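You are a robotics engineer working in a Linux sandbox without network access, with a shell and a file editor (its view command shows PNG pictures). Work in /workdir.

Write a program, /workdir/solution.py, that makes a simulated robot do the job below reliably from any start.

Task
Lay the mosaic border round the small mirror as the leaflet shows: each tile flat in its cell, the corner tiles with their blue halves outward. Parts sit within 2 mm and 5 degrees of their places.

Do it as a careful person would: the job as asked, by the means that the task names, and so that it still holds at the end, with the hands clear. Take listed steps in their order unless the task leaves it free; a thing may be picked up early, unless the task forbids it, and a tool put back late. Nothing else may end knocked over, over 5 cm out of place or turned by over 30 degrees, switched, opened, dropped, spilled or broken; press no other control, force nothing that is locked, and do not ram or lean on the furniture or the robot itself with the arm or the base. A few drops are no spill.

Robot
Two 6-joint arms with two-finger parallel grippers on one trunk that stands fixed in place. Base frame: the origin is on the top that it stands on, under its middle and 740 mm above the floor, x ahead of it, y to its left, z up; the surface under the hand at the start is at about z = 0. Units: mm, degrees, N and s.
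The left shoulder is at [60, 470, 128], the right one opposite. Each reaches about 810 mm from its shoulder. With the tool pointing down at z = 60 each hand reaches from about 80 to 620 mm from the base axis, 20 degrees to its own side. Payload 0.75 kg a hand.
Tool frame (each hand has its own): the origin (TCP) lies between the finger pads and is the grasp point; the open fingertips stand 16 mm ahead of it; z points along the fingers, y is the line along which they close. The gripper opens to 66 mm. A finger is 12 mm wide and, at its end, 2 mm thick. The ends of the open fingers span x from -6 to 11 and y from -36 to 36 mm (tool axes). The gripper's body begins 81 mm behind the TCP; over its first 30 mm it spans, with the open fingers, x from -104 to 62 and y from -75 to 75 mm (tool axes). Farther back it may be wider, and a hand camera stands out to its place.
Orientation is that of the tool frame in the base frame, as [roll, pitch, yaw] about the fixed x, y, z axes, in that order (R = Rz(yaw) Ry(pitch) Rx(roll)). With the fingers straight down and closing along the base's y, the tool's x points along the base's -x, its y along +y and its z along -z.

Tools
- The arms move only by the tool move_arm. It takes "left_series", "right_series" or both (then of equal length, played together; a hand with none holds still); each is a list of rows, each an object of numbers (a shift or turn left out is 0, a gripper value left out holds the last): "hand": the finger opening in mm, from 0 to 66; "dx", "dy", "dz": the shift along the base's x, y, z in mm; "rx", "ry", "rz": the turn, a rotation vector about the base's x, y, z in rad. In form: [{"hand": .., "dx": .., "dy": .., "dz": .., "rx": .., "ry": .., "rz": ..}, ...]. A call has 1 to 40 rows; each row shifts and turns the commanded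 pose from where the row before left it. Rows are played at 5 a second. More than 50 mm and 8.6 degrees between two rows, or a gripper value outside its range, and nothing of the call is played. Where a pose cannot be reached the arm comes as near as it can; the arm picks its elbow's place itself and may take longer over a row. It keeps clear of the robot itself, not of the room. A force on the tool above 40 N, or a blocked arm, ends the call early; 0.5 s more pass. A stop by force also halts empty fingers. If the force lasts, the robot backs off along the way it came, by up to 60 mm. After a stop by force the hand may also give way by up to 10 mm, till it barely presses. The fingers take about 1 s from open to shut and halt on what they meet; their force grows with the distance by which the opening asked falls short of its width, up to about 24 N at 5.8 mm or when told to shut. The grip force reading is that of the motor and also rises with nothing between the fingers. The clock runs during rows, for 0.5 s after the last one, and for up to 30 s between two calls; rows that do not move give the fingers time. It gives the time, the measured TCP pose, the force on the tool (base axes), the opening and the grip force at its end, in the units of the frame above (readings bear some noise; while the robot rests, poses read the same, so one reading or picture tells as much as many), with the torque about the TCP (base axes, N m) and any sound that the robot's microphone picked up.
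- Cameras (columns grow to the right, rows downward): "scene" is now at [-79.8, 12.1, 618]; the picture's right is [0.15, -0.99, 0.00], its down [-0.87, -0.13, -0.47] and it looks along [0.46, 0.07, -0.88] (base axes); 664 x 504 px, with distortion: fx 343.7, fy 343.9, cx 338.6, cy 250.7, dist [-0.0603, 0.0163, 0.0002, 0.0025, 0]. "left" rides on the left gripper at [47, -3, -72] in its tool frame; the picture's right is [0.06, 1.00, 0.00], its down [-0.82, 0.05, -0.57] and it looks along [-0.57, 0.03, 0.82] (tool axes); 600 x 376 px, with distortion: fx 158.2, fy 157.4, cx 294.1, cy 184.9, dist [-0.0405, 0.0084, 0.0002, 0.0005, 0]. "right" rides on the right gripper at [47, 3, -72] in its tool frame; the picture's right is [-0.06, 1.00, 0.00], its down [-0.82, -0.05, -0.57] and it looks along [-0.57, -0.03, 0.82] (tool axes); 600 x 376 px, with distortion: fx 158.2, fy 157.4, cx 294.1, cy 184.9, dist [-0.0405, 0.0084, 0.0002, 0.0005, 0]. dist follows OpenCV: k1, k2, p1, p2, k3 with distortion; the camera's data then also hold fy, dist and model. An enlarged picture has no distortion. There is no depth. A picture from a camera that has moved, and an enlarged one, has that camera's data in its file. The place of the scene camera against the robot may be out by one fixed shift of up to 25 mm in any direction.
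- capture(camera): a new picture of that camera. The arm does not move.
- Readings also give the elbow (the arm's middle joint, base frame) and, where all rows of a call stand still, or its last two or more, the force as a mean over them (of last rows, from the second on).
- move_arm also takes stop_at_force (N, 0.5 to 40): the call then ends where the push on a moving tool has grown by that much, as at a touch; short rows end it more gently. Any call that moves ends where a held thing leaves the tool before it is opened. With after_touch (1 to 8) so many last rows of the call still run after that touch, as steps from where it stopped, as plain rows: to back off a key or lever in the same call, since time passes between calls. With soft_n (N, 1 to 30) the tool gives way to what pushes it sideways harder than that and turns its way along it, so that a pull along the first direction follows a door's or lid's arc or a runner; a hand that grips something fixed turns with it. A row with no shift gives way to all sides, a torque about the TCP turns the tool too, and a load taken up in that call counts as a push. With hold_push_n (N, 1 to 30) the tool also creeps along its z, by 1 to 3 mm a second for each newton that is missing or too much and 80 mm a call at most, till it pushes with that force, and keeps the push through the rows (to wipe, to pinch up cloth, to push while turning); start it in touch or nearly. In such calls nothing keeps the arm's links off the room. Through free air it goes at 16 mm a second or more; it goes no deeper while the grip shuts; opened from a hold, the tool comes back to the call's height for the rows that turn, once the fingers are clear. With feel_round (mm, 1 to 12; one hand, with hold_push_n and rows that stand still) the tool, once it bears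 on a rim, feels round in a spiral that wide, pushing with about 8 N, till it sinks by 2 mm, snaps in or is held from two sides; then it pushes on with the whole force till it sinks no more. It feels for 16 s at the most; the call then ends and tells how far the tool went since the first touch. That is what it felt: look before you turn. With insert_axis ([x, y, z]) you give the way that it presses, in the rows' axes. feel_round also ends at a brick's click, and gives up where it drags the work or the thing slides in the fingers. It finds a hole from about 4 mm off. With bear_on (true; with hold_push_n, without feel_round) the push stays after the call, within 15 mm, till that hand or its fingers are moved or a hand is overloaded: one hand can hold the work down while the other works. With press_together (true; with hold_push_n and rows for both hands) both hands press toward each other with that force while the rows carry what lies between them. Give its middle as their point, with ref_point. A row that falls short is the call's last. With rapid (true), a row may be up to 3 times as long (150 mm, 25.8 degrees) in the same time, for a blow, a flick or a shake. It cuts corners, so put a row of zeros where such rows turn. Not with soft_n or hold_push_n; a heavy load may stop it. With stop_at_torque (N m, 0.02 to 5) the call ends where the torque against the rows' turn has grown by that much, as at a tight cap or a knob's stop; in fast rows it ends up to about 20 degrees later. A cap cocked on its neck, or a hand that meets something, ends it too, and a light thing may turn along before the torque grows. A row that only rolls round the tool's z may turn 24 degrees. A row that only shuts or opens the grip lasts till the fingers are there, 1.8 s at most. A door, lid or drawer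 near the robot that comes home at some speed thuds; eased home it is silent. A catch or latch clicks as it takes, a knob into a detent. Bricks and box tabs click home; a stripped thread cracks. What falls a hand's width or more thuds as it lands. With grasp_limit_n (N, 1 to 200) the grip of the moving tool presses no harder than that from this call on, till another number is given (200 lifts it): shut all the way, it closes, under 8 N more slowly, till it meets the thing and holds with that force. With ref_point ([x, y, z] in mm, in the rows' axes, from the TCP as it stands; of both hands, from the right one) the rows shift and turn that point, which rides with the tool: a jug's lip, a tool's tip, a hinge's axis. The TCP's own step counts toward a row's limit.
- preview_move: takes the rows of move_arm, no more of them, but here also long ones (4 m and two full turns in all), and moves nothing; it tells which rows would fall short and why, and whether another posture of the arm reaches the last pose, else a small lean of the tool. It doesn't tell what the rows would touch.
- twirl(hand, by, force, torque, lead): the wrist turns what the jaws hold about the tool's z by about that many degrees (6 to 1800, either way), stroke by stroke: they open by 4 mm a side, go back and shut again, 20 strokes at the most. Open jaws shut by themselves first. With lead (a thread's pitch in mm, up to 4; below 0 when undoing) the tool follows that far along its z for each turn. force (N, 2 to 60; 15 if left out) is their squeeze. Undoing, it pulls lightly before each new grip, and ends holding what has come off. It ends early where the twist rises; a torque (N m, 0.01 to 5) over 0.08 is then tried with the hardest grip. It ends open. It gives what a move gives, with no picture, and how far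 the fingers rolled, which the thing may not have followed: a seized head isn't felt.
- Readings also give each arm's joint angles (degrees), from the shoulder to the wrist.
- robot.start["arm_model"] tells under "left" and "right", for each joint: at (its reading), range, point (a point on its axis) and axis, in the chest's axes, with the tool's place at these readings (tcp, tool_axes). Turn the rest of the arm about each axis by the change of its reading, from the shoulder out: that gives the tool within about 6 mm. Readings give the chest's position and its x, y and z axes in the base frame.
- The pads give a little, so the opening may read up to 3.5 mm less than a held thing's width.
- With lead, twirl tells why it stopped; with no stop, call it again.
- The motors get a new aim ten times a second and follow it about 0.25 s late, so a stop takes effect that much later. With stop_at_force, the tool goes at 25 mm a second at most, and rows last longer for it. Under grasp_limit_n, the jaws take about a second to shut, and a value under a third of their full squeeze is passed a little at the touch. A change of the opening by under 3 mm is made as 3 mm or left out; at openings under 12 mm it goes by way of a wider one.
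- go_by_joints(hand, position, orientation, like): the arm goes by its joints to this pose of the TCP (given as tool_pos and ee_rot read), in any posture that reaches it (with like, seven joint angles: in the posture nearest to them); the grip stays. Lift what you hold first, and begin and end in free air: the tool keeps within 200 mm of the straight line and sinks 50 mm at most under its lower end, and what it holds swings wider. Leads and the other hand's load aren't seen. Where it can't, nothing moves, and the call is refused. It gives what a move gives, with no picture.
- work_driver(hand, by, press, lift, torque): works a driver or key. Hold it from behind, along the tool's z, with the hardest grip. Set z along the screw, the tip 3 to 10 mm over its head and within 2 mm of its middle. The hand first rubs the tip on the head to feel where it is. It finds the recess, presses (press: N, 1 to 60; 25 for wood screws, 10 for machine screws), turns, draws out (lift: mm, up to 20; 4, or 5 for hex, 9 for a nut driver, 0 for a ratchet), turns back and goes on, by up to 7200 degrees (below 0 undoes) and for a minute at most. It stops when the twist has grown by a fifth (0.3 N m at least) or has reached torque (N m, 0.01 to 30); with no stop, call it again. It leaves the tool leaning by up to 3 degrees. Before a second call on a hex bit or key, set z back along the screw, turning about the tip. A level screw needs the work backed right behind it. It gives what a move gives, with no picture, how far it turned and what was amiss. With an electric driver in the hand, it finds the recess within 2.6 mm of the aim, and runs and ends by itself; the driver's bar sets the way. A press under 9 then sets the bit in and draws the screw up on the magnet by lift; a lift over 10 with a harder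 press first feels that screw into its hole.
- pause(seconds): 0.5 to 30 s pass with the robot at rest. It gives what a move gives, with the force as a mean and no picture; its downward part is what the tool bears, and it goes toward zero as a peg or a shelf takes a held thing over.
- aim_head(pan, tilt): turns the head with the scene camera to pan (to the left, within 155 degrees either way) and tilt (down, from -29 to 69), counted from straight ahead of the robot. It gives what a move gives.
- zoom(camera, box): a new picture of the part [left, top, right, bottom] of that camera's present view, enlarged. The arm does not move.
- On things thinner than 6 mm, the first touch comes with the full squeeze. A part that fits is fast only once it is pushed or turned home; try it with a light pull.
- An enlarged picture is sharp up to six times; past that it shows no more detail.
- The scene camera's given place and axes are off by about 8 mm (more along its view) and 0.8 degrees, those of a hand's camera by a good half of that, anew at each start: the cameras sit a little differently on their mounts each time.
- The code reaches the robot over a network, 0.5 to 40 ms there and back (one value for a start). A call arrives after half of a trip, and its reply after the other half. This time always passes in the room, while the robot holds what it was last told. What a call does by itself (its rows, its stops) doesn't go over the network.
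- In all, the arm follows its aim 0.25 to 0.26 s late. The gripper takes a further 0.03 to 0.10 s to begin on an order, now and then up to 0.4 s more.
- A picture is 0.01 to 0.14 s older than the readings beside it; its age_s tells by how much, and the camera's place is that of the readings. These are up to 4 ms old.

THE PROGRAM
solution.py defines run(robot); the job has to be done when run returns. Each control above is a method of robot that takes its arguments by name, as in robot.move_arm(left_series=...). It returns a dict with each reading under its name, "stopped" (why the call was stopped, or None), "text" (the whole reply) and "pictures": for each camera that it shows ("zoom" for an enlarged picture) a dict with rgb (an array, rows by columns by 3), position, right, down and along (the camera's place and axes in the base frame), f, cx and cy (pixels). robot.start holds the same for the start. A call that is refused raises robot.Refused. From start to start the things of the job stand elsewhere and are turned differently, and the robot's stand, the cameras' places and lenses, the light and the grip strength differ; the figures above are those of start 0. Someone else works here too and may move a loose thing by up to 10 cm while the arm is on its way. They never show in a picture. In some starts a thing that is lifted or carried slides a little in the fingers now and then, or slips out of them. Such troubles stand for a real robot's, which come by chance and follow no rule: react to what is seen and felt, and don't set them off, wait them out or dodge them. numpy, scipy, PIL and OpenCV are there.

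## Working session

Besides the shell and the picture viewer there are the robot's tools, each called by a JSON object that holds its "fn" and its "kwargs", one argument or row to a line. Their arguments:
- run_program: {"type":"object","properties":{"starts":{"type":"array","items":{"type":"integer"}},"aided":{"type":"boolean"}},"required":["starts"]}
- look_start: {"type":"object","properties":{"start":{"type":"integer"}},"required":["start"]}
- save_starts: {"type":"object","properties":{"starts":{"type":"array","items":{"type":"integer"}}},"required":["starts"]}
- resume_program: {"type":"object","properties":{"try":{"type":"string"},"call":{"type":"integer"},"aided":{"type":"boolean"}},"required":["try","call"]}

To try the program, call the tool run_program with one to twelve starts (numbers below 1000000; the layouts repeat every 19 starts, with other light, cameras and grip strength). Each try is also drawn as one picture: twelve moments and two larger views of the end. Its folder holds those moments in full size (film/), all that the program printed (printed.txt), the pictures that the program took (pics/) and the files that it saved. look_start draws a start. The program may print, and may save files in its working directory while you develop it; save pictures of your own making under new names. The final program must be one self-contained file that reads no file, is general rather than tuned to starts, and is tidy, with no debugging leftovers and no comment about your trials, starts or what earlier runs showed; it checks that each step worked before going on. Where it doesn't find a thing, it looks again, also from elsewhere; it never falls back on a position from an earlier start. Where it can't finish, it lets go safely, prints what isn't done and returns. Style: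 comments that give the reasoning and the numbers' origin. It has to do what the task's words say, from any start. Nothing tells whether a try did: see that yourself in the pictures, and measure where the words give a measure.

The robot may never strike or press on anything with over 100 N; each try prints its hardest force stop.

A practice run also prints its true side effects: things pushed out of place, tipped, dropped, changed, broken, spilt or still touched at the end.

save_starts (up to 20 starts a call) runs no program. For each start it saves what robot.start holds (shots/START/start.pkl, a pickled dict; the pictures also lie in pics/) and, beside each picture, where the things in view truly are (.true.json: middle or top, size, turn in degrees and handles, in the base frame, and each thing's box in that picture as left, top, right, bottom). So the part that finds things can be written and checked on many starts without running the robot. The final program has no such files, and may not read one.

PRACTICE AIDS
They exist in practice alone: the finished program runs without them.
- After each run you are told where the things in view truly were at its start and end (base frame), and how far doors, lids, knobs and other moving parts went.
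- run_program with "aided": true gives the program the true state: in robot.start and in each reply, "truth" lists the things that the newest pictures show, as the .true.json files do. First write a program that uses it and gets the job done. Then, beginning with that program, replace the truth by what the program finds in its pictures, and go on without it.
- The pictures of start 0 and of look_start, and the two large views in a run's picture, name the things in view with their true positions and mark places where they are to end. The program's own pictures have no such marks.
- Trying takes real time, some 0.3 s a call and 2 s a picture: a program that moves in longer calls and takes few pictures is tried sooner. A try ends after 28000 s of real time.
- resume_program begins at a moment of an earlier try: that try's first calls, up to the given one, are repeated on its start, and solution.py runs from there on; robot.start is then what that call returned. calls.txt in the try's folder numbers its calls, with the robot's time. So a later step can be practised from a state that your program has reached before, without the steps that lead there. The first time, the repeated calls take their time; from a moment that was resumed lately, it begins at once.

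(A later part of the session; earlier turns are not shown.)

```bash
cd /workdir && cat src/d_tile.py src/e_board.py src/f_calib.py
```

```text
TILE = np.array([14.0, 14.0, 5.5])  # half sizes; a corner tile's blue half lies towards +x +y
CORNERS = TILE * np.array(list(product((-1, 1), repeat=3)))
BEVEL = 0.8


def colour_masks(rgb):
    """Teal, blue, yellow and colourless pixels, by the logarithms of red and blue against green."""
    red, green, blue = np.log(np.moveaxis(rgb, -1, 0) + 4)
    u, w, lit = red - green, blue - green, rgb.max(-1) > 38
    return {"teal": lit & (u < -0.2) & (w < 0.08) & (w > -0.4),
            "blue": lit & (w > 0.2) & (u < 0.15),
            "yellow": lit & (w < -0.42) & (u < -0.4 * w),
            "white": (abs(u - 0.02) < 0.14) & (w > -0.3) & (w <= 0.2)}


def blobs(view, low, high, z, step, known=(), margin=1.5, white=(80, 0.7)):
    """Outlines of the patches of tile colour and tile size, seen on the plane at z.

    The tiles known (kind, pose), grown by a margin, are left out wherever the picture has their colour.
    white gives the least blue that counts as white: as a level (the mat is 60), and as a share of the green.
    """
    rgb, valid, places = view.from_above(low, high, z, step)
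    rgb = cv2.GaussianBlur(rgb, (0, 0), 0.7)
    masks = colour_masks(rgb)
    wide = np.ones((int(48 / step) | 1,) * 2, np.uint8)
    ground = cv2.morphologyEx(cv2.GaussianBlur(rgb[..., 2], (0, 0), 2 / step), cv2.MORPH_OPEN, wide)
    masks["white"] &= rgb[..., 2] > np.maximum(1.35 * ground + 8, np.maximum(white[0], white[1] * rgb[..., 1]))
    eye = view.camera[:3, 3]
    for kind, frame in known:
        rays = apply(frame, CORNERS + margin * np.sign(CORNERS) * (1, 1, 0)) - eye
        shadow = (eye[:2] + rays[:, :2] * (z - eye[2]) / rays[:, 2:] - low) / step
        covered = cv2.fillConvexPoly(np.zeros(valid.shape, np.uint8), cv2.convexHull(shadow.round().astype(np.int32)), 1)
        for colour in {"white", "blue" if kind == "corner" else kind}:
            masks[colour] &= covered == 0
    small = np.ones((max(int(2.4 / step), 2) | 1,) * 2, np.uint8)
    edge = cv2.dilate((~valid).astype(np.uint8), np.ones((3, 3), np.uint8), borderValue=1) > 0
    found = []
    for kind in ("teal", "yellow", "blue"):
        mask = masks[kind] | masks["white"] if kind == "blue" else masks[kind]
        mask = cv2.morphologyEx((mask & valid).astype(np.uint8), cv2.MORPH_CLOSE, np.ones((3, 3), np.uint8))
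        count, labels, stats, _ = cv2.connectedComponentsWithStats(cv2.morphologyEx(mask, cv2.MORPH_OPEN, small))
        for label in range(1, count):
            if not 250 < stats[label, 4] * step ** 2 < 1900:
                continue
            part = labels == label
            outline = cv2.convexHull(places[part][:, :2].astype(np.float32))[:, 0]
            if not edge[part].any() and max(cv2.minAreaRect(outline)[1]) < 54:
                found.append(outline.astype(float))
    return found


def poses_for(view, outline, z, starts, free):
    """Move tile poses till their shadows from the camera on the plane at z match an outline.

    Outlines are compared by their extent in 24 directions. free scales the six ways in which a pose may move.
    """
    eye, angles = view.camera[:3, 3], np.arange(24) * np.pi / 12
    ways = np.c_[np.cos(angles), np.sin(angles)]
    wanted = ((outline - eye[:2]) @ ways.T).max(0)
    turns, places = np.array([s[:3, :3] for s in starts]), np.array([s[:3, 3] for s in starts])
    for _ in range(12):
        arms = np.einsum("nij,kj->nki", turns, CORNERS - 0.3 * np.sign(CORNERS))
        corners = arms + places[:, None] - eye
        scale = (z - eye[2]) / corners[..., 2]
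        extent = scale[..., None] * (corners[..., :2] @ ways.T)
        pick = np.arange(len(starts))[:, None], extent.argmax(1)
        misfit = wanted - extent.max(1)
        pull = np.dstack([scale[pick][..., None] * ways, -extent.max(1) / corners[pick][..., 2]])
        pull = np.dstack([pull, np.cross(arms[pick], pull) / 14]) * free
        step = np.linalg.solve(pull.transpose(0, 2, 1) @ pull + 0.05 * np.eye(6),
                               np.einsum("nkj,nk->nj", pull, misfit)[..., None])[..., 0] * free
        places = places + step[:, :3]
        turns = Rotation.from_rotvec(np.clip(step[:, 3:] / 14, -0.3, 0.3)).as_matrix() @ turns
    errors = np.sqrt((misfit ** 2).mean(1))
    return [(errors[n], upright(pose(places[n], turns[n]))) for n in errors.argsort()]


def upright(frame):
    """The same tile with its upper face as +z: a half turn about the diagonal keeps the blue half in place."""
    return frame if frame[2, 2] >= 0 else frame @ pose(turn=rot(np.pi * unit(X + Y)))


def quarter(count):
    return flat(0, 0, 0, 90 * count)


def tile_edges(eye, kind):
    """Points on the edges of a tile that an eye (tile frame) sees: place, direction, outward, weight."""
    radius, rows = 0.0 if kind == "corner" else BEVEL, []
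    facing = (abs(eye) - TILE) / np.linalg.norm(eye)
    for axis, j, k in ((0, 1, 2), (1, 0, 2), (2, 0, 1)):
        along, steps = np.eye(3)[axis], np.arange(-10.5, 11, 3) if axis < 2 else np.array([-1.7, 1.7])
        for sign_j, sign_k in product((-1, 1), repeat=2):
            # A face counts as seen if it looks 0.8 mm wide or more.
            seen = [s * eye[a] > 0 and 2 * TILE[b] * facing[a] > 0.8 for a, b, s in ((j, k, sign_j), (k, j, sign_k))]
            if any(seen):
                slant = sign_j * np.eye(3)[j] + sign_k * np.eye(3)[k]
                core = slant * (TILE - radius)
                outward = unit(np.cross(core - eye, along))
                outward *= np.sign(outward @ slant + 1e-9)
                place = core + radius * (unit(slant) if all(seen) else outward)
                weight = 0.35 if all(seen) and radius else 1.0 if axis < 2 and sign_k * eye[2] > 0 else 0.5
                rows += [np.r_[place + s * along, along, outward, weight] for s in steps]
    if kind == "corner" and facing[2] > 0.2:
        rows += [np.r_[s, -s, TILE[2] * np.sign(eye[2]), unit(X - Y), unit(X + Y), 1.0] for s in np.arange(-10, 11, 4)]
    return np.array(rows)


def steps_found(view, frame, edges, reach, top):
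    """Where the colour changes across each edge (mm outward), and how much for its brightness.

    A neighbour's edge is only 3 mm off and may be the stronger one. So a wide search from a tile's upper face
    (top tells which edges bound it) ends at the first clear change.
    """
    pixel = np.linalg.norm(apply(frame, edges[:, :3]), axis=1).mean() / view.f
    step = max(0.4 * pixel, reach / 25)
    offsets = np.arange(-int(reach / step) - 6, int(reach / step) + 7) * step
    colours = view.across(frame, edges[:, :3], edges[:, 3:6], edges[:, 6:9], offsets, 1.0)
    change = np.linalg.norm(gaussian_filter1d(colours, 2, axis=1, order=1), axis=2)[:, 5:-5] * 5
    change /= np.linalg.norm(colours, axis=2).mean(1, keepdims=True) + 60
    if reach > 1:
        first = first_peak(change, np.maximum(0.12, 0.2 * change.max(1, keepdims=True)))
        change = np.where(np.reshape(top, (-1, 1)), first, change)
    place, height = peak(change * (1 - 0.3 * (offsets[5:-5] / reach) ** 2), offsets[5:-5])
    return place, height, pixel


def fit_tile(view, frame, kind, reaches, doubt, expected=None, others=(), sunk=False):
    """Refine a tile's pose (base frame) on its edges. Also gives how well the picture bears them out, 0 to 1."""
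    eye, support = view.camera[:3, 3], []

    def measure(seen, reach):
        world = view.camera @ seen
        edges = tile_edges(inv(seen)[:3, 3], kind)
        edges = edges[edges[:, 2] > (-3 if sunk else -np.inf)]
        edges = edges[view.shows(apply(seen, edges[:, :3]), False) & ~hidden(eye, apply(world, edges[:, :3]), others)]
        if len(edges) < 8:
            support[:] = [0.0, 0.0]
            return np.zeros((0, 10))
        place, height, pixel = steps_found(view, seen, edges, reach, edges[:, 2] > 4)
        good = np.clip(height / 0.1, 0, 1) * np.exp(-0.5 * (place / (0.15 + 0.4 * pixel)) ** 2)
        support[:] = [np.average(good, weights=edges[:, 9]), ((good - 0.3) * np.maximum(edges[:, 9], 0.5)).sum()]
        error = np.hypot(0.05, 0.25 * pixel) / edges[:, 9] * np.maximum(1, 0.12 / (height + 1e-6))
        return np.c_[edges[:, :6], edges[:, :3] + place[:, None] * edges[:, 6:9], error][height > 0.02]

    back = inv(view.camera)
    seen = fit_edges(back @ frame, measure, reaches, back @ (frame if expected is None else expected), doubt)[0]
    measure(seen, reaches[-1])
    return view.camera @ seen, *support


def read_face(view, frame, expected=None):
    """The kind of a tile by the colours of its upper face, its pose with the blue half set right, and how sure.

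    Glare turns any colour white, so a little colour speaks against a white tile, and the kind expected has a lead.
    """
    spots = np.array([(x, y, TILE[2]) for x in np.arange(-10.5, 11, 3) for y in np.arange(-10.5, 11, 3)])
    masks = colour_masks(view.sample(view.pixels(apply(inv(view.camera) @ frame, spots))[None])[0])
    options = [(masks[kind].mean(), kind, frame) for kind in ("teal", "yellow", "blue")]
    options.append((masks["white"].mean() - 1.5 * max(share for share, _, _ in options), "white", frame))
    for count in range(4):
        side = spots @ quarter(count)[:3, :3] @ (X + Y)
        options.append(((masks["blue"][side > 2].mean() + masks["white"][side < -2].mean()) / 2, "corner",
                        frame @ quarter(count)))
    sure, kind, frame = max(options, key=lambda option: option[0] + 0.2 * (option[1] == expected))
    return kind, frame, sure


def see_tile(view, outline, z, expected):
    """The tile behind an outline, lying flat if its edges bear that out and else any way.

    Returns a score, how well its edges are borne out, how sure its kind is, the kind and the pose.
    """
    centre = np.r_[(outline.max(0) + outline.min(0)) / 2, z]
    level = [flat(*centre, yaw) for yaw in (0, 30, 60)]
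    leaning = [pose(centre, rot(np.radians(tilt) * flat(0, 0, 0, way)[:3, 0]) @ start[:3, :3])
               for tilt in (25, 65) for way in range(0, 360, 60) for start in level]
    guesses = [(poses_for(view, outline, z, level, np.array([1, 1, 1, 0, 0, 1]))[0][1], 0.7)]
    for error, frame in poses_for(view, outline, z, leaning, np.ones(6)):
        if len(guesses) < 7 and all(frame[:3, 2] @ other[:3, 2] < 0.99 for other, _ in guesses):
            guesses.append((frame, 15))
    results = []
    for frame, slack in guesses:
        kind, frame, _ = read_face(view, frame, expected)
        frame, borne, score = fit_tile(view, frame, kind, (2.5, 1.5, 0.8), (5, 5, 8, slack, slack, 15))
        kind, frame, sure = read_face(view, frame, expected)
        # The mat's edge, the board and other tiles are 10 mm high or more: a tile that leans on one leans far.
        odd = 0 if slack < 1 else 2 if tilt_of(frame) > 14 else 7
        results.append((score + 10 * sure - odd, borne, sure, kind, frame))
    return max(results, key=lambda result: result[0])


def find_tile(view, frame, kind, known=()):
    """The tile that lies within 22 mm of a pose, as see_tile gives it; None if there is none.

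    A white half in shade is as dark as the mat, and the sheen on mat or table is as pale as a white half.
    So other limits for white are tried till the fit is a good one.
    """
    place, found, tried = frame[:3, 3], [], []
    for white in ((80, 0.7), (100, 0.85), (60, 0.85), (125, 0.85), (80, 0.85), (160, 0.85)):
        for outline in blobs(view, place[:2] - 55, place[:2] + 55, place[2] + 2, 0.4, known, white=white):
            span = np.r_[outline.min(0), outline.max(0)]
            if abs(outline.mean(0) - place[:2]).max() < 30 and all(abs(span - other).max() > 1 for other in tried):
                tried.append(span)
                found.append(see_tile(view, outline, place[2] + 2, kind))
        found = [fit for fit in found if fit[1] > 0.55 and fit[2] > 0.5 and abs(fit[4][:3, 3] - place).max() < 22]
        if any(fit[1] > 0.85 for fit in found):
            break
    return max(found, key=lambda fit: fit[0], default=None)


PITCH, RIB, BOARD, BOARD_Z = 31.0, 2.0, np.array([99.0, 83.5]), 24.0
PLAY = 0.75   # how far a tile can shift from the middle of its cell: (31 - 1.5 - 28) / 2
RING = [(i, j) for i in range(6) for j in range(5) if i in (0, 5) or j in (0, 4)]

# The leaflet's border seen from above (top row first), and the order of its steps.
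PATTERN = ("ctbytc",
           "w....y",
           "b....b",
           "y....w",
           "ctybtc")
ORDER = ("corner", "teal", "yellow", "blue", "white")
KIND = {cell: next(kind for kind in ORDER if kind[0] == PATTERN[4 - cell[1]][cell[0]]) for cell in RING}
OUTWARD = {(5, 4): 0, (0, 4): 1, (0, 0): 2, (5, 0): 3}  # quarter turns that put a corner tile's blue half outward


def is_wood(rgb):
    """The board's wood has about half as much blue as red; a yellow tile has less, the ribs have more."""
    return (rgb[..., 0] > 1.2 * rgb[..., 2]) & (rgb[..., 2] > 0.3 * rgb[..., 0])


def seat(cell):
    """Where a tile lies in a cell, in the board's frame, whose z = 0 is the top of the ribs."""
    return flat((cell[0] - 2.5) * PITCH, (cell[1] - 2) * PITCH, TILE[2] - RIB)


# Points on the ribs' upper edges round each cell, each with the direction along the rib and out of the cell.
RIBS = np.array([np.r_[seat(cell)[:3, 3] * (1, 1, 0) + (TILE[0] + PLAY) * way + s * np.cross(Z, way), np.cross(Z, way), way]
                 for cell, way, s in product(RING, (X, Y, -X, -Y), (-9, -3, 3, 9))])


def rim_points(eye):
    """Points on the board's outline as an eye sees it; the board is 12 mm thick, its edges rounded by 1.5 mm."""
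    rows, radius = [], 1.5
    for outward, half, length in ((X, *BOARD), (-X, *BOARD), (Y, *BOARD[::-1]), (-Y, *BOARD[::-1])):
        along, over = np.cross(Z, outward), eye @ outward < half
        core = outward * (half - radius) - Z * (RIB + (radius if over else 12 - radius))
        normal = unit(np.cross(core - eye, along))
        normal *= np.sign(normal @ outward)
        rows += [np.r_[core + radius * normal + s * along, along, normal, 1 if over else 0.3]
                 for s in np.arange(8 - length, length - 7, 7)]
    return np.array(rows)


def ribs_found(view, frame, ribs, reach):
    """From a cell's floor outward, the rib's top is the first thing that is paler: more blue for its red, in any shade."""
    step = max(0.15, 0.3 * apply(frame, ribs[:, :3])[:, 2].mean() / view.f)
    offsets = np.arange(-int(reach / step) - 10, int(reach / step) + 11) * step
    colours = view.across(frame, ribs[:, :3], ribs[:, 3:6], ribs[:, 6:9], offsets, 2.0)
    floor = colours[:, :5].mean(1)
    shares = colours / (floor[:, None] + 1)
    rise = gaussian_filter1d(shares[..., 2] - shares[..., 0], 2, axis=1, order=1)[:, 8:-8] * 5
    place, height = peak(first_peak(rise, 0.06), offsets[8:-8])
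    return place, (height > 0.06) & is_wood(floor)


def rim_found(view, frame, rim, reach):
    """At the outline, wood gives way to the dark mat or to the shade on the table."""
    step = 0.15
    offsets = np.arange(-int(reach / step) - 8, int(reach / step) + 9) * step
    colours = view.across(frame, rim[:, :3], rim[:, 3:6], rim[:, 6:9], offsets, 2.0)
    fall = -gaussian_filter1d(colours[..., 0], 2, axis=1, order=1) * 5 / (colours[..., 0].max(1, keepdims=True) + 20)
    place, height = peak(np.where(is_wood(np.roll(colours, 7, axis=1)), fall, 0)[:, 7:-7], offsets[7:-7])
    return place, height > 0.1


def fit_board(view, board, reaches, doubt, laid=None, marks=None, held=(), expected=None):
    """Refine the board's pose (base frame) on its ribs, its outline and the upper edges of laid tiles.

    laid maps cells to their tiles' poses on the board; of these, marks serve as landmarks (all, if it is None).
    Returns the pose, its covariance, and how many edge points agree with it of how many that should be seen.
    """
    laid, back, tally = laid or {}, inv(view.camera), {}

    def measure(seen, reach):
        eye = inv(seen)[:3, 3]
        boxes = list(laid.values()) + [inv(view.camera @ seen) @ frame for frame in held]
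        tops = [np.zeros((0, 10))]
        # A tile's edge is 3 mm from its neighbour's, so it is of use only when the fit is already near.
        for cell in () if reach >= 2 else laid if marks is None else marks:
            frame = laid[cell]
            edges = tile_edges(apply(inv(frame), eye), KIND[cell])[::2]
            edges = edges[edges[:, 9] == 1]
            tops.append(np.c_[apply(frame, edges[:, :3]), edges[:, 3:6] @ frame[:3, :3].T,
                              edges[:, 6:9] @ frame[:3, :3].T, edges[:, 9]])
        rows, tried = [np.zeros((0, 10))], 0
        for feature, edges in (("rib", RIBS), ("rim", rim_points(eye)), ("top", np.vstack(tops))):
            keep = view.shows(apply(seen, edges[:, :3]))
            for shift in (-3, 0.3) if feature == "rib" else (0,):
                keep &= ~hidden(eye, edges[:, :3] + shift * edges[:, 6:9], boxes, 2.5 * (feature == "top"))
            edges = edges[keep]
            if len(edges) == 0:
                continue
            pixel = apply(seen, edges[:, :3])[:, 2] / view.f
            if feature == "rib":
                (place, good), error = ribs_found(view, seen, edges, reach), np.hypot(0.08, 0.2 * pixel)
            elif feature == "rim":
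                (place, good), error = rim_found(view, seen, edges, reach), np.hypot(0.2, 0.3 * pixel) / edges[:, 9]
            else:
                place, height, _ = steps_found(view, seen, edges, reach, True)
                good, error = height > 0.06, np.hypot(0.35, 0.3 * pixel)
            rows.append(np.c_[edges[:, :6], edges[:, :3] + place[:, None] * edges[:, 6:9], error][good])
            # Where the board overhangs the mat, its outline is wood on wood and may well be missed.
            tried += good.sum() + (~good).sum() * (0.3 if feature == "rim" else 1)
        rows = np.vstack(rows)
        tally.update(tried=round(tried), allowed=np.clip(2 * rows[:, 9], 0.5, 0.8))
        return rows

    seen, spread, misfit = fit_edges(back @ board, measure, reaches, back @ (board if expected is None else expected), doubt)
    return view.camera @ seen, spread, int((abs(misfit) < tally["allowed"]).sum()), tally["tried"]


def spot_board(view):
    """Likely poses of the board, best first: a coloured ring round a colourless mirror, mostly on the grey mat."""
    step = 3.0
    rgb, valid, places = view.from_above((0, -360), (630, 360), BOARD_Z, step)
    coloured = (np.clip((np.ptp(rgb, axis=2) / (rgb.max(2) + 30) - 0.1) / 0.15, 0, 1) - 0.5) * valid
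    x, y = np.meshgrid(*[np.arange(-48, 49) * step] * 2)
    found = []
    for yaw in range(-90, 90, 4):
        local = abs(np.dstack([x, y]) @ flat(0, 0, 0, yaw)[:2, :2])
        out = (local - BOARD).max(2)
        ring, mirror, around = (out < 0) & (out > -37), (out <= -37) & (out > -62), (out >= 0) & (out < 14)
        stencil = ring / ring.sum() - 0.7 * mirror / mirror.sum() - 0.5 * around / around.sum()
        score = cv2.filter2D(coloured.astype(np.float32), -1, stencil.astype(np.float32), borderType=cv2.BORDER_CONSTANT)
        best = np.unravel_index(score.argmax(), score.shape)
        found.append((score[best], flat(*places[best], yaw)))
    return [frame for score, frame in sorted(found, key=lambda option: -option[0])[:3]]


def cell_state(view, board, cell, tiles):
    """Whether a cell shows its wooden floor ("empty") or a tile's colour ("filled"); None if it can't be seen."""
    home = board @ seat(cell)
    spots = apply(home, [(x, y, -TILE[2]) for x in range(-10, 11, 4) for y in range(-10, 11, 4)])
    others = [frame for frame in tiles if np.linalg.norm((frame - home)[:3, 3]) > 3]
    points = apply(inv(view.camera), spots)
    points = points[view.shows(points) & ~hidden(view.camera[:3, 3], spots, others)]
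    if len(points) < 9:
        return None
    rgb = view.sample(view.pixels(points)[None])[0]
    wood = (rgb[:, 0] > 1.1 * rgb[:, 1]) & (rgb[:, 1] > 1.1 * rgb[:, 2]) & ~colour_masks(rgb)["yellow"]
    log("   cell", cell, len(points), "wood %.2f" % wood.mean()) if len(tiles) > len(others) - 0 and wood.mean() > 0.1 or len(tiles) == len(others) and wood.mean() < 0.95 else None #dbg
    return "empty" if wood.mean() > 0.75 else "filled" if wood.mean() < 0.4 else None


# How far a hand camera may sit from its given place (mm, rad), and the opening from its reading (mm).
MOUNT_DOUBT = np.array([5, 5, 5, 0.009, 0.009, 0.009, 0.7])


def balance_for(views):
    """Colour gains that make the mat a grey of 60: it fills the darker half of the ground before the robot."""
    rgb = np.concatenate([colours[valid] for colours, valid, _ in
                          (view.from_above((250, -220), (420, 220), 10, 3) for view in views)])
    light = rgb.max(1)
    return (60 / np.median(rgb[(light > np.percentile(light, 10)) & (light < np.percentile(light, 55))], 0)).astype(np.float32)


def fingertips(view):
    """Rays (x, y at depth 1) to the near inner corners of the two fingertips, seen against something bright.

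    Each is a dark wedge that opens from straight down to about 70 degrees outward.
    """
    light = cv2.GaussianBlur(view.rgb.max(2), (0, 0), 0.8)
    x, y = np.meshgrid(*[np.arange(-24, 25)] * 2)
    columns, rows = np.meshgrid(*map(np.arange, view.size))
    rays = []
    for side in (-1, 1):
        angle = np.degrees(np.arctan2(side * x, y)) % 360
        sectors = [(angle > low) & (angle < high) & (np.hypot(x, y) < 24)
                   for low, high in ((10, 58), (95, 170), (170, 260), (260, 335))]
        dark, *bright = [cv2.filter2D(light, -1, (sector / sector.sum()).astype(np.float32)) for sector in sectors]
        given = view.pixels(apply(inv(view.arm.given_mount), TIP + side * Y * view.opening / 2))
        score = np.min(bright, 0) / (dark + 10) * (np.hypot(columns - given[0], rows - given[1]) < 100)
        row, column = np.unravel_index(score.argmax(), score.shape)
        patch = cv2.resize(cv2.getRectSubPix(light, (21, 21), (float(column), float(row))), None, fx=4, fy=4)
        inside = np.argwhere(patch <= max((dark + np.min(bright, 0))[row, column] / 2, patch.min()))[:, ::-1]
        depth = inside @ (side, 1)
        tip = (inside[depth <= depth.min() + 2].mean(0) - 41.5) / 4 + (column, row)
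        rays.append((tip - view.middle) / view.f)
    return np.array(rays)


def tip_misfit(mount, tips, slack):
    """How far (mm) the fingertips seen lie from where they should, for a camera at this place on the tool."""
    rows = []
    for opening, rays in tips:
        points = apply(inv(mount), [TIP + side * Y * (opening + slack) / 2 for side in (-1, 1)])
        rows.append(points[:, :2] - rays * points[:, 2:])
    return np.ravel(rows)


def calibrate(arms, board, sightings, tips):
    """Find each arm's joint errors and camera mount, and the board's pose, from pictures of the board.

    A sighting is (arm, joint readings, board in the camera's frame, its covariance).
    Returns the board's pose and each sighting's misfit in standard errors.
    """
    degree = np.radians(1)
    usual = np.r_[[2, 1.5, 1.5, 3, 3, 3, 0.7, 0.7], MOUNT_DOUBT]
    whiten = []
    for _, _, seen, spread in sightings:
        turn = seen[:3, :3]
        carry = np.block([[turn, np.cross(seen[:3, 3], turn, axis=0)], [0 * turn, turn]])
        whiten.append(np.linalg.inv(np.linalg.cholesky(
            4 * carry @ spread @ carry.T + np.diag([0.35] * 3 + [0.1 * degree] * 3) ** 2)))
    level = flat(*board[:2, 3], BOARD_Z, yaw_of(board))

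    def misfits(x):
        rows, place = [], level @ nudge(x[:6] * np.r_[50, 50, 2, 2 * degree, 2 * degree, 20 * degree])
        for arm, part in zip(arms, x[6:].reshape(len(arms), -1) * usual):
            arm.errors, arm.mount = part[:8], arm.given_mount @ nudge(part[8:14])
            rows.append(tip_misfit(arm.mount, tips.get(arm.name, ()), part[14]) / 0.2)
        for (arm, q, seen, _), scale in zip(sightings, whiten):
            rows.append(scale @ gap(np.eye(4), inv(arm.tool(q) @ arm.mount) @ place @ inv(seen)))
        return place, rows

    x = least_squares(lambda x: np.concatenate([x, *misfits(x)[1]]), np.zeros(6 + 15 * len(arms)), xtol=1e-3).x
    board, rows = misfits(x)
    return board, [np.sqrt(np.mean(row ** 2)) for row in rows[len(arms):]]
```

```bash
cd /workdir && sed -n 1,360p src/g_job.py
```

```text
# Parts of the hand camera's view: the ground below the hand, the board, the space between the fingers,
# the fingertips, and what lies ahead of the fingertips.
WIDE, MIDDLE, NEAR = [130, 0, 470, 213], [150, 10, 450, 198], [190, 65, 410, 203]
TIPS, AHEAD = [205, 110, 385, 223], [175, 100, 425, 257]
CARRY = 78.0  # the TCP's height for crossing: a held tile then clears the laid ones by 25 mm
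GAPE = 42.0   # the opening for taking a tile: 7 mm to spare on each side


class Loose:
    """A tile that is not in its cell.

    votes is about the number of pictures that have shown it; exact tells that its pose is known from near by.
    """

    def __init__(self, kind, frame, votes, exact=False):
        self.kind, self.frame, self.votes, self.exact = kind, frame, votes, exact


def hold(count, pitch):
    """The tool's pose in the frame of a tile that it holds, after so many quarter turns and leaning by pitch.

    The tips' middle is 2 mm off the tool's axis. They reach 1 mm past the tile's middle, which leaves them
    1.5 mm over the mirror when the tile is in its cell.
    """
    return quarter(count) @ pose(turn=rot(Y * np.radians(pitch))) @ DOWN @ pose((-2, 0, 1 - TIP[2]))


def same_way(kind, frame, before):
    """A plain tile looks the same after a quarter turn: take the turn that is nearest to the pose before."""
    turns = [frame @ quarter(count) for count in range(1 if kind == "corner" else 4)]
    return max(turns, key=lambda turned: turned[:3, 0] @ before[:3, 0])


class Scene:
    """What is known of the board and the tiles, and the ways of looking that keep it true."""

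    def __init__(self, robot):
        self.robot = robot
        self.arms = [Arm(robot, name) for name in ("left", "right")]
        self.working = None  # the arm that is over the table
        self.board = None    # the board's pose, as last seen
        self.plane = None    # the same, as last seen whole
        self.laid = {}       # for each filled cell, the tile's pose on the board
        self.loose = []
        self.ground, self.bare = None, {}

    def open_cells(self, kind):
        return [cell for cell in RING if KIND[cell] == kind and cell not in self.laid]

    def laid_tiles(self):
        """Kinds and poses (base frame) of the tiles laid."""
        return [(KIND[cell], self.board @ frame) for cell, frame in self.laid.items()]

    def laid_poses(self):
        return [self.board @ frame for frame in self.laid.values()]

    def is_laid(self, frame):
        return any(np.linalg.norm(laid[:3, 3] - frame[:3, 3]) < 7 for laid in self.laid_poses())

    def over_rim(self, places):
        """How far outside the board's outline these places are; below zero, they are over the board."""
        return (abs(apply(inv(self.board), places)[..., :2]) - BOARD).max(-1)

    def parking(self, arm):
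        return flat(400, arm.side * 400, 240) @ DOWN

    def use(self, arm):
        """Only one hand at a time is over the work; the other waits at its own side."""
        if self.working not in (None, arm):
            self.working.travel(self.parking(self.working), 130)
        self.working = arm

    def overlook(self, arm, shift=0.0):
        """Three pictures that together cover this arm's half of the table."""
        self.use(arm)
        views = []
        for x, y in ((410, 230), (300, 150), (200, 190)):
            arm.travel(flat(x, arm.side * (y + shift), 270) @ DOWN, 130, 66)
            views.append(arm.look(WIDE))
            self.robot.mark(kind="survey", board=self.board, laid=dict(self.laid)) #dbg
        return views

    def view_board(self, arm, out, aside, z, roll):
        """A picture from over the board: so far out from the shoulder and aside, with the last joint near roll."""
        ahead = unit((self.board[:3, 3] - arm.shoulder) * (1, 1, 0))
        yaw = arm.side * (roll - np.degrees(np.arctan2(-arm.side * ahead[1], ahead[0])))
        for back in range(0, 300, 15):
            place = self.board[:3, 3] + (out - back) * ahead + aside * np.cross(Z, ahead)
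            tool = flat(*place[:2], z, yaw) @ pose(X * 25) @ DOWN
            if arm.room(arm.solve(tool)) > 2:
                arm.travel(tool, CARRY)
                return arm.look(WIDE)
        raise Trouble("the board is out of reach")

    def search_board(self, view, guesses):
        """The best fit of the board from rough guesses, or None if less than 70 % of its edges are there."""
        # The pattern is the same after a half turn, but the cells already filled must keep their names.
        guesses = [guess @ quarter(2 * (guess[:3, 0] @ self.board[:3, 0] < 0)) for guess in guesses]
        fits = [fit_board(view, guess, (10, 7, 4, 1.8, 1), (12, 12, 10, 4, 4, 5), self.laid) for guess in guesses]
        fit = max(fits, key=lambda fit: fit[2] - 0.5 * fit[3])
        log("   board", fit[0][:3, 3], "%.1f %.1f" % (yaw_of(fit[0]), tilt_of(fit[0])), fit[2:]) #dbg
        return fit if fit[2] >= max(0.7 * fit[3], 40) else None

    def find_board(self, arm):
        """Find the board anew, wherever it may have been moved. Gives the picture that shows it."""
        self.use(arm)
        for site in ((0, 0, 150, 0), (-40, 40, 170, 80), (0, -40, 190, -70), (-60, 0, 220, 40)):
            view = self.view_board(arm, *site)
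            self.robot.mark(kind="find", board=self.board, laid=dict(self.laid)) #dbg
            fit = self.search_board(view, [self.board]) or self.search_board(view, spot_board(view))
            if fit:
                self.board = self.plane = fit[0]
                return view
        raise Trouble("the board can't be found")

    def follow_board(self, view, reaches, marks=None, held=(), sunk=0.0):
        """Refit the board from near by. False if too few of its edges are where they should be.

        Such a picture may show just one strip of the border, which tells little of height and tilt. These are
        taken to be as when the board was last seen whole, within the arm's own errors of 1 mm and 0.3 degrees.
        """
        seen = inv(self.plane) @ self.board
        expected = self.plane @ flat(*seen[:2, 3], -sunk, yaw_of(seen))
        doubt = (reaches[0], reaches[0], 1, 0.3, 0.3, reaches[0] / 3)
        board, _, agree, tried = fit_board(view, self.board, reaches, doubt, self.laid, marks, held, expected)
        self.robot.mark(board0=self.board, board=board, plane=self.plane, laid=dict(self.laid)) #dbg
        log("   board change", gap(self.board, board)[:3], np.degrees(gap(self.board, board)[3:]), "z %.1f" % gap(expected, board)[2], agree, tried) #dbg
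        # A board that overhangs the mat may rock over its edge; it is then several mm higher or lower.
        if agree >= max(0.6 * tried, 10) and abs(gap(expected, board)[2]) < 3.5:
            self.board = board
        return self.board is board

    def see_fingers(self, arm):
        """The fingertips at two openings, which tell where the camera sits; the ground behind them must be bright."""
        for x, y in ((400, 400), (430, 340), (350, 440), (430, 250), (200, 300)):
            arm.travel(flat(x, arm.side * y, 240) @ DOWN, 130)
            tips = []
            for opening in (60, 16):
                arm.grip(opening)
                tips.append((arm.opening, fingertips(arm.look(TIPS))))
                self.robot.mark(kind="finger") #dbg
            fit = least_squares(lambda v: np.r_[tip_misfit(arm.given_mount @ nudge(v), tips, v[6]) / 0.2,
                                                v / MOUNT_DOUBT], np.zeros(7))
            log(arm.name, "tips", fit.cost, (arm.given_mount @ nudge(fit.x))[:3, 3]) #dbg
            if fit.cost < 15:
                arm.mount = arm.given_mount @ nudge(fit.x)
                return tips
        raise Trouble("the fingertips can't be made out")

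    def prepare(self):
        """Learn both arms' errors from pictures of the fingertips and of the board from many sides."""
        tips, sightings, self.board = {}, [], None
        for arm in self.arms:
            self.use(arm)
            tips[arm.name] = self.see_fingers(arm)
            views = self.overlook(arm)
            gains = balance_for(views)
            arm.balance = arm.balance * gains
            for view in views:
                view.rgb *= gains
            if self.board is None:
                self.board = max((fit_board(view, guess, (12, 8, 4, 2), (15, 15, 15, 5, 5, 5))
                                  for view in views for guess in spot_board(view)), key=lambda fit: fit[2])[0]
            own = []
            for site in ((0, 0, 180, 60), (-60, 40, 120, 0), (0, -40, 90, -70), (-50, 0, 130, -145),
                         (-90, -30, 150, 130), (20, 40, 90, 70)):
                view = self.view_board(arm, *site)
                self.robot.mark(kind="calib") #dbg
                fit = (own and self.search_board(view, [self.board])) or self.search_board(view, spot_board(view))
                if fit:
                    own.append((arm, view.q, inv(view.camera) @ fit[0], fit[1]))
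                    self.board, misfits = calibrate([arm], fit[0], own, tips)
                    if max(misfits) > 3:
                        own.pop(int(np.argmax(misfits)))
            if len(own) < 4:
                raise Trouble("the board wasn't seen well")
            sightings += own
        self.board, misfits = calibrate(self.arms, self.board, sightings, tips)
        log("calibrated", self.board[:3, 3], yaw_of(self.board), tilt_of(self.board), np.array(misfits)) #dbg
        for arm in self.arms: log("   ", arm.errors, arm.mount[:3, 3]) #dbg
        self.robot.mark(cal={a.name: (a.errors, a.mount, a.balance) for a in self.arms}, sightings=[(s[0].name, *s[1:]) for s in sightings], tips=tips) #dbg
        if max(misfits) > 3:
            raise Trouble("the pictures of the board disagree")

    def glimpses(self, view):
        """The loose tiles in a picture from afar, each taken to lie flat: (weight, kind, pose)."""
        found, eye, level = [], view.camera[:3, 3], self.board[2, 3] - 7
        for outline in blobs(view, (30, -480), (560, 500), level, 1.2, self.laid_tiles(), 4):
            middle = np.r_[(outline.max(0) + outline.min(0)) / 2, level]
            z = level + (12 if self.over_rim(middle) < 0 else -2)
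            middle = eye + (middle - eye) * (z - eye[2]) / (level - eye[2])
            starts = [flat(*middle, yaw) for yaw in (0, 30, 60)]
            error, frame = poses_for(view, outline, level, starts, np.array([1, 1, 0, 0, 0, 1]))[0]
            kind, frame, sure = read_face(view, frame)
            if error < 4.5 and sure > 0.35 and not self.is_laid(frame):
                found.append((sure / max(1, error / 1.5), kind, frame))
        return found

    def list_tiles(self, glimpses):
        """Join the glimpses of one place into one loose tile."""
        groups, self.loose = [], []
        for glimpse in sorted(glimpses, key=lambda glimpse: -glimpse[0]):
            near = [group for group in groups if np.linalg.norm((group[0][2] - glimpse[2])[:2, 3]) < 18]
            if near:
                near[0].append(glimpse)
            else:
                groups.append([glimpse])
        for group in groups:
            # Glare makes any tile look white, but not from every side.
            kind = max(ORDER, key=lambda k: sum(w for w, seen, _ in group if seen == k) * (0.4 if k == "white" else 1))
            frame = next(frame for _, seen, frame in group if seen == kind)
            self.loose.append(Loose(kind, frame, sum(weight for weight, _, _ in group)))

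    def survey(self):
        """Find the board, list the loose tiles, and map where the mat or the table lies bare."""
        view = self.find_board(self.working)
        for cell in list(self.laid):
            if cell_state(view, self.board, cell, self.laid_poses()) == "empty":
                del self.laid[cell]
        glimpses, mat, wood = self.glimpses(view), 0, 0
        for shift in (0, 60, -45):
            for arm in self.arms[::-1] if self.working is self.arms[1] else self.arms:
                for view in self.overlook(arm, shift):
                    glimpses += self.glimpses(view)
                    rgb, valid, self.ground = view.from_above((90, -330), (480, 330), self.board[2, 3] - 17, 3)
                    masks = colour_masks(rgb)
                    mat = mat + valid * np.where(masks["white"] & (rgb[..., 2] < 110), 1, -1)
                    wood = wood + valid * np.where((rgb[..., 0] > 1.3 * rgb[..., 2]) & ~masks["yellow"], 1, -1)
            self.list_tiles(glimpses)
            if all(sum(tile.kind == kind and tile.votes > 0.7 for tile in self.loose) >= len(self.open_cells(kind))
                   for kind in ORDER):
                break
        # Mat and table top lie 14 and 24 mm under the ribs' top. A tile needs a patch of 50 mm.
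        self.bare = {depth: cv2.erode((votes > 0).astype(np.uint8), np.ones((17, 17), np.uint8), borderValue=0) > 0
                     for depth, votes in ((14, mat), (24, wood))}
        for t in sorted(self.loose, key=lambda t: t.kind): log("  loose", t.kind, t.frame[:2, 3].round(), "%.1f" % t.votes, self.robot.near(t.frame)) #dbg

    def inspect(self, arm, tile):
        """Look at a tile from near by, and put right what is known of it."""
        view = arm.look(NEAR)
        self.robot.mark(kind="tile", frame=tile.frame, board=self.board, laid=dict(self.laid)) #dbg
        if tile.exact:
            frame, borne, _ = fit_tile(view, tile.frame, tile.kind, (3, 1.5, 0.8), (2, 2, 2, 1.5, 1.5, 1.5), others=self.laid_poses())
            log("   again", frame[:3, 3], "yaw %.1f tilt %.1f borne %.2f" % (yaw_of(frame), tilt_of(frame), borne)) #dbg
            kind, turned, _ = read_face(view, frame, tile.kind)
            if borne > 0.65 and kind == tile.kind:
                tile.frame = turned
                return
        tile.exact = False
        fit = find_tile(view, tile.frame, tile.kind, self.laid_tiles())
        if fit is None or self.is_laid(fit[4]):
            raise Trouble("the tile isn't where it was")
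        log("   tile", fit[3], fit[4][:3, 3], "yaw %.1f tilt %.1f borne %.2f sure %.2f" % (yaw_of(fit[4]), tilt_of(fit[4]), fit[1], fit[2]), self.robot.near(fit[4])) #dbg
        tile.kind, tile.frame, tile.exact = fit[3], same_way(fit[3], fit[4], tile.frame), True

    def lie_of(self, view, cell):
        """How a cell's tile lies in one picture: its pose on the board, and whether its colours are right.

        None if the picture doesn't bear its edges out.
        """
        others = [self.board @ frame for other, frame in self.laid.items() if other != cell]
        home = self.board @ self.laid[cell]
        frame, borne, _ = fit_tile(view, home, KIND[cell], (2.5, 1.5, 0.8, 0.6), (1.5, 1.5, 1, 3, 3, 3), others=others, sunk=True)
        kind, turned, sure = read_face(view, frame, KIND[cell])
        off = inv(seat(cell)) @ inv(self.board) @ frame #dbg
        log("   lie", cell, off[:3, 3], "yaw %.1f tilt %.1f" % (wrap(yaw_of(off), 90), tilt_of(off)), "%.2f" % borne, kind, "%.2f" % sure) #dbg
        return None if borne < 0.6 else (inv(self.board) @ frame, kind == KIND[cell] and np.allclose(turned, frame))

    def view_cell(self, cell, ahead, box, used):
        """A picture of a cell, with the hand so far past it, from a side not yet used; None if there is none."""
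        home, sites = self.board @ seat(cell), []
        for arm, yaw in product(self.arms, range(0, 360, 45)):
            facing = flat(*home[:3, 3], yaw_of(home) + yaw)
            tool = facing @ pose((ahead, 0, 42)) @ DOWN
            q = arm.solve(tool)
            if arm.room(q) > 1 and (yaw, ahead) not in used:
                # From over the board, the camera sees the most of it.
                cost = np.linalg.norm((apply(facing, X * -60) - self.board[:3, 3])[:2]) / 50
                sites.append((cost + (abs(q[5] - arm.q[5]) / 90 if arm is self.working else 4), yaw, arm, tool))
        if not sites:
            return None
        _, yaw, arm, tool = min(sites, key=lambda site: site[0])
        used.add((yaw, ahead))
        self.use(arm)
        arm.travel(tool, tool[2, 3] if arm.pose[2, 3] < 120 else 130, 66)
        view = arm.look(box)
        self.robot.mark(kind="laid", cell=cell) #dbg
        return view

    def check_cell(self, cell):
        """Whether a cell's tile is seated, from a picture from straight above and one at a slant.

        A tile that is caught on one rib leans by 4 degrees, which shows at a slant. One that is caught on two
        lies flat but 2 mm high, which shows where the two pictures' rays to its face cross.
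        """
        used, doubts = set(), 0
        for _ in range(4):
            looks = []
            for ahead, box in ((35, MIDDLE), (-60, AHEAD)):
                view = self.view_cell(cell, ahead, box, used)
                if view is None or not self.follow_board(view, (4, 2, 1, 0.8)):
                    used.clear()
                    self.find_board(self.working)
                    break
                looks.append((apply(inv(self.board), view.camera[:3, 3]), self.lie_of(view, cell)))
            if len(looks) < 2:
                continue
            if all(lie for _, lie in looks):
                (above, right), (aslant, also_right) = (lie for _, lie in looks)
                off = meeting([(eye, apply(lie[0], Z * TILE[2])) for eye, lie in looks]) - apply(seat(cell), Z * TILE[2])
                log("   check", cell, off, "yaw %.1f tilt %.1f" % (wrap(yaw_of(above), 90), tilt_of(aslant)), right, also_right, self.robot.near(self.board @ above)) #dbg
                if (right or also_right) and tilt_of(aslant) < 2.2 and off[2] < 1.1 and abs(off[:2]).max() < 1.6:
                    self.laid[cell] = seat(cell) @ flat(*np.clip(off[:2], -PLAY, PLAY), 0, yaw_of(above))
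                    return True
            doubts += 1
            if doubts == 2:
                break
        return False


class Job(Scene):
    """The planning and handling."""

    def __init__(self, robot):
        super().__init__(robot)
        self.held = self.gripped = None  # the held tile's pose in the tool's frame: now, and as it first sat
        self.source = None               # where the held tile was taken from
        self.failed = []                 # arm and tool pose of each grasp that came to nothing

    def effort(self, arm, tool):
        """What it costs the arm to be at a pose and at carrying height above it: infinite if it can't."""
        q = arm.solve(tool)
        room = arm.room(q)
        if room > 0:
            room = min(room, arm.room(arm.solve(raised(tool, CARRY), q)) + 1)
        return np.inf if room <= 0 else 3 / (room + 1) + (tilt_of(tool) / 20) ** 2

    def finger_room(self, tool, tile):
        """How far (mm) the open fingers stay from the other tiles and from the board."""
        tips = apply(tool, [(x, side * y, TIP[2]) for x in (-5, 2, 9) for side in (-1, 1) for y in (17, GAPE / 2 + 3)])
        boxes = [(other.frame, TILE) for other in self.loose if other is not tile and other.votes > 0.7]
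        boxes += [(frame, TILE) for frame in self.laid_poses()] + [(self.board @ pose(Z * -8), np.r_[BOARD, 6])]
        return min((abs(apply(inv(frame), tips)) - half).max(1).min() for frame, half in boxes)

    def layings(self, arm, kind, grasp):
        """The ways to lay a tile that is held so, cheapest first: (cost, cell, quarter turns)."""
        ways = []
        for cell in self.open_cells(kind):
            for count in [OUTWARD[cell]] if kind == "corner" else range(4):
                tool = seat(cell) @ quarter(count) @ grasp
                # The fingers close across the border, so that neither comes down on a neighbour.
                beside = [tuple(np.rint(cell + side * tool[:2, 1]).astype(int)) for side in (-1, 1)]
                if not any(other in (self.laid if kind == "corner" else RING) for other in beside):
                    # The camera sees most of the board when it is on the side of the board's middle.
                    blind = 0.3 * unit(tool[:2, 3]) @ tool[:2, 0]
                    ways.append((self.effort(arm, self.board @ tool) + blind, cell, count))
        return sorted(way for way in ways if way[0] < np.inf)
```

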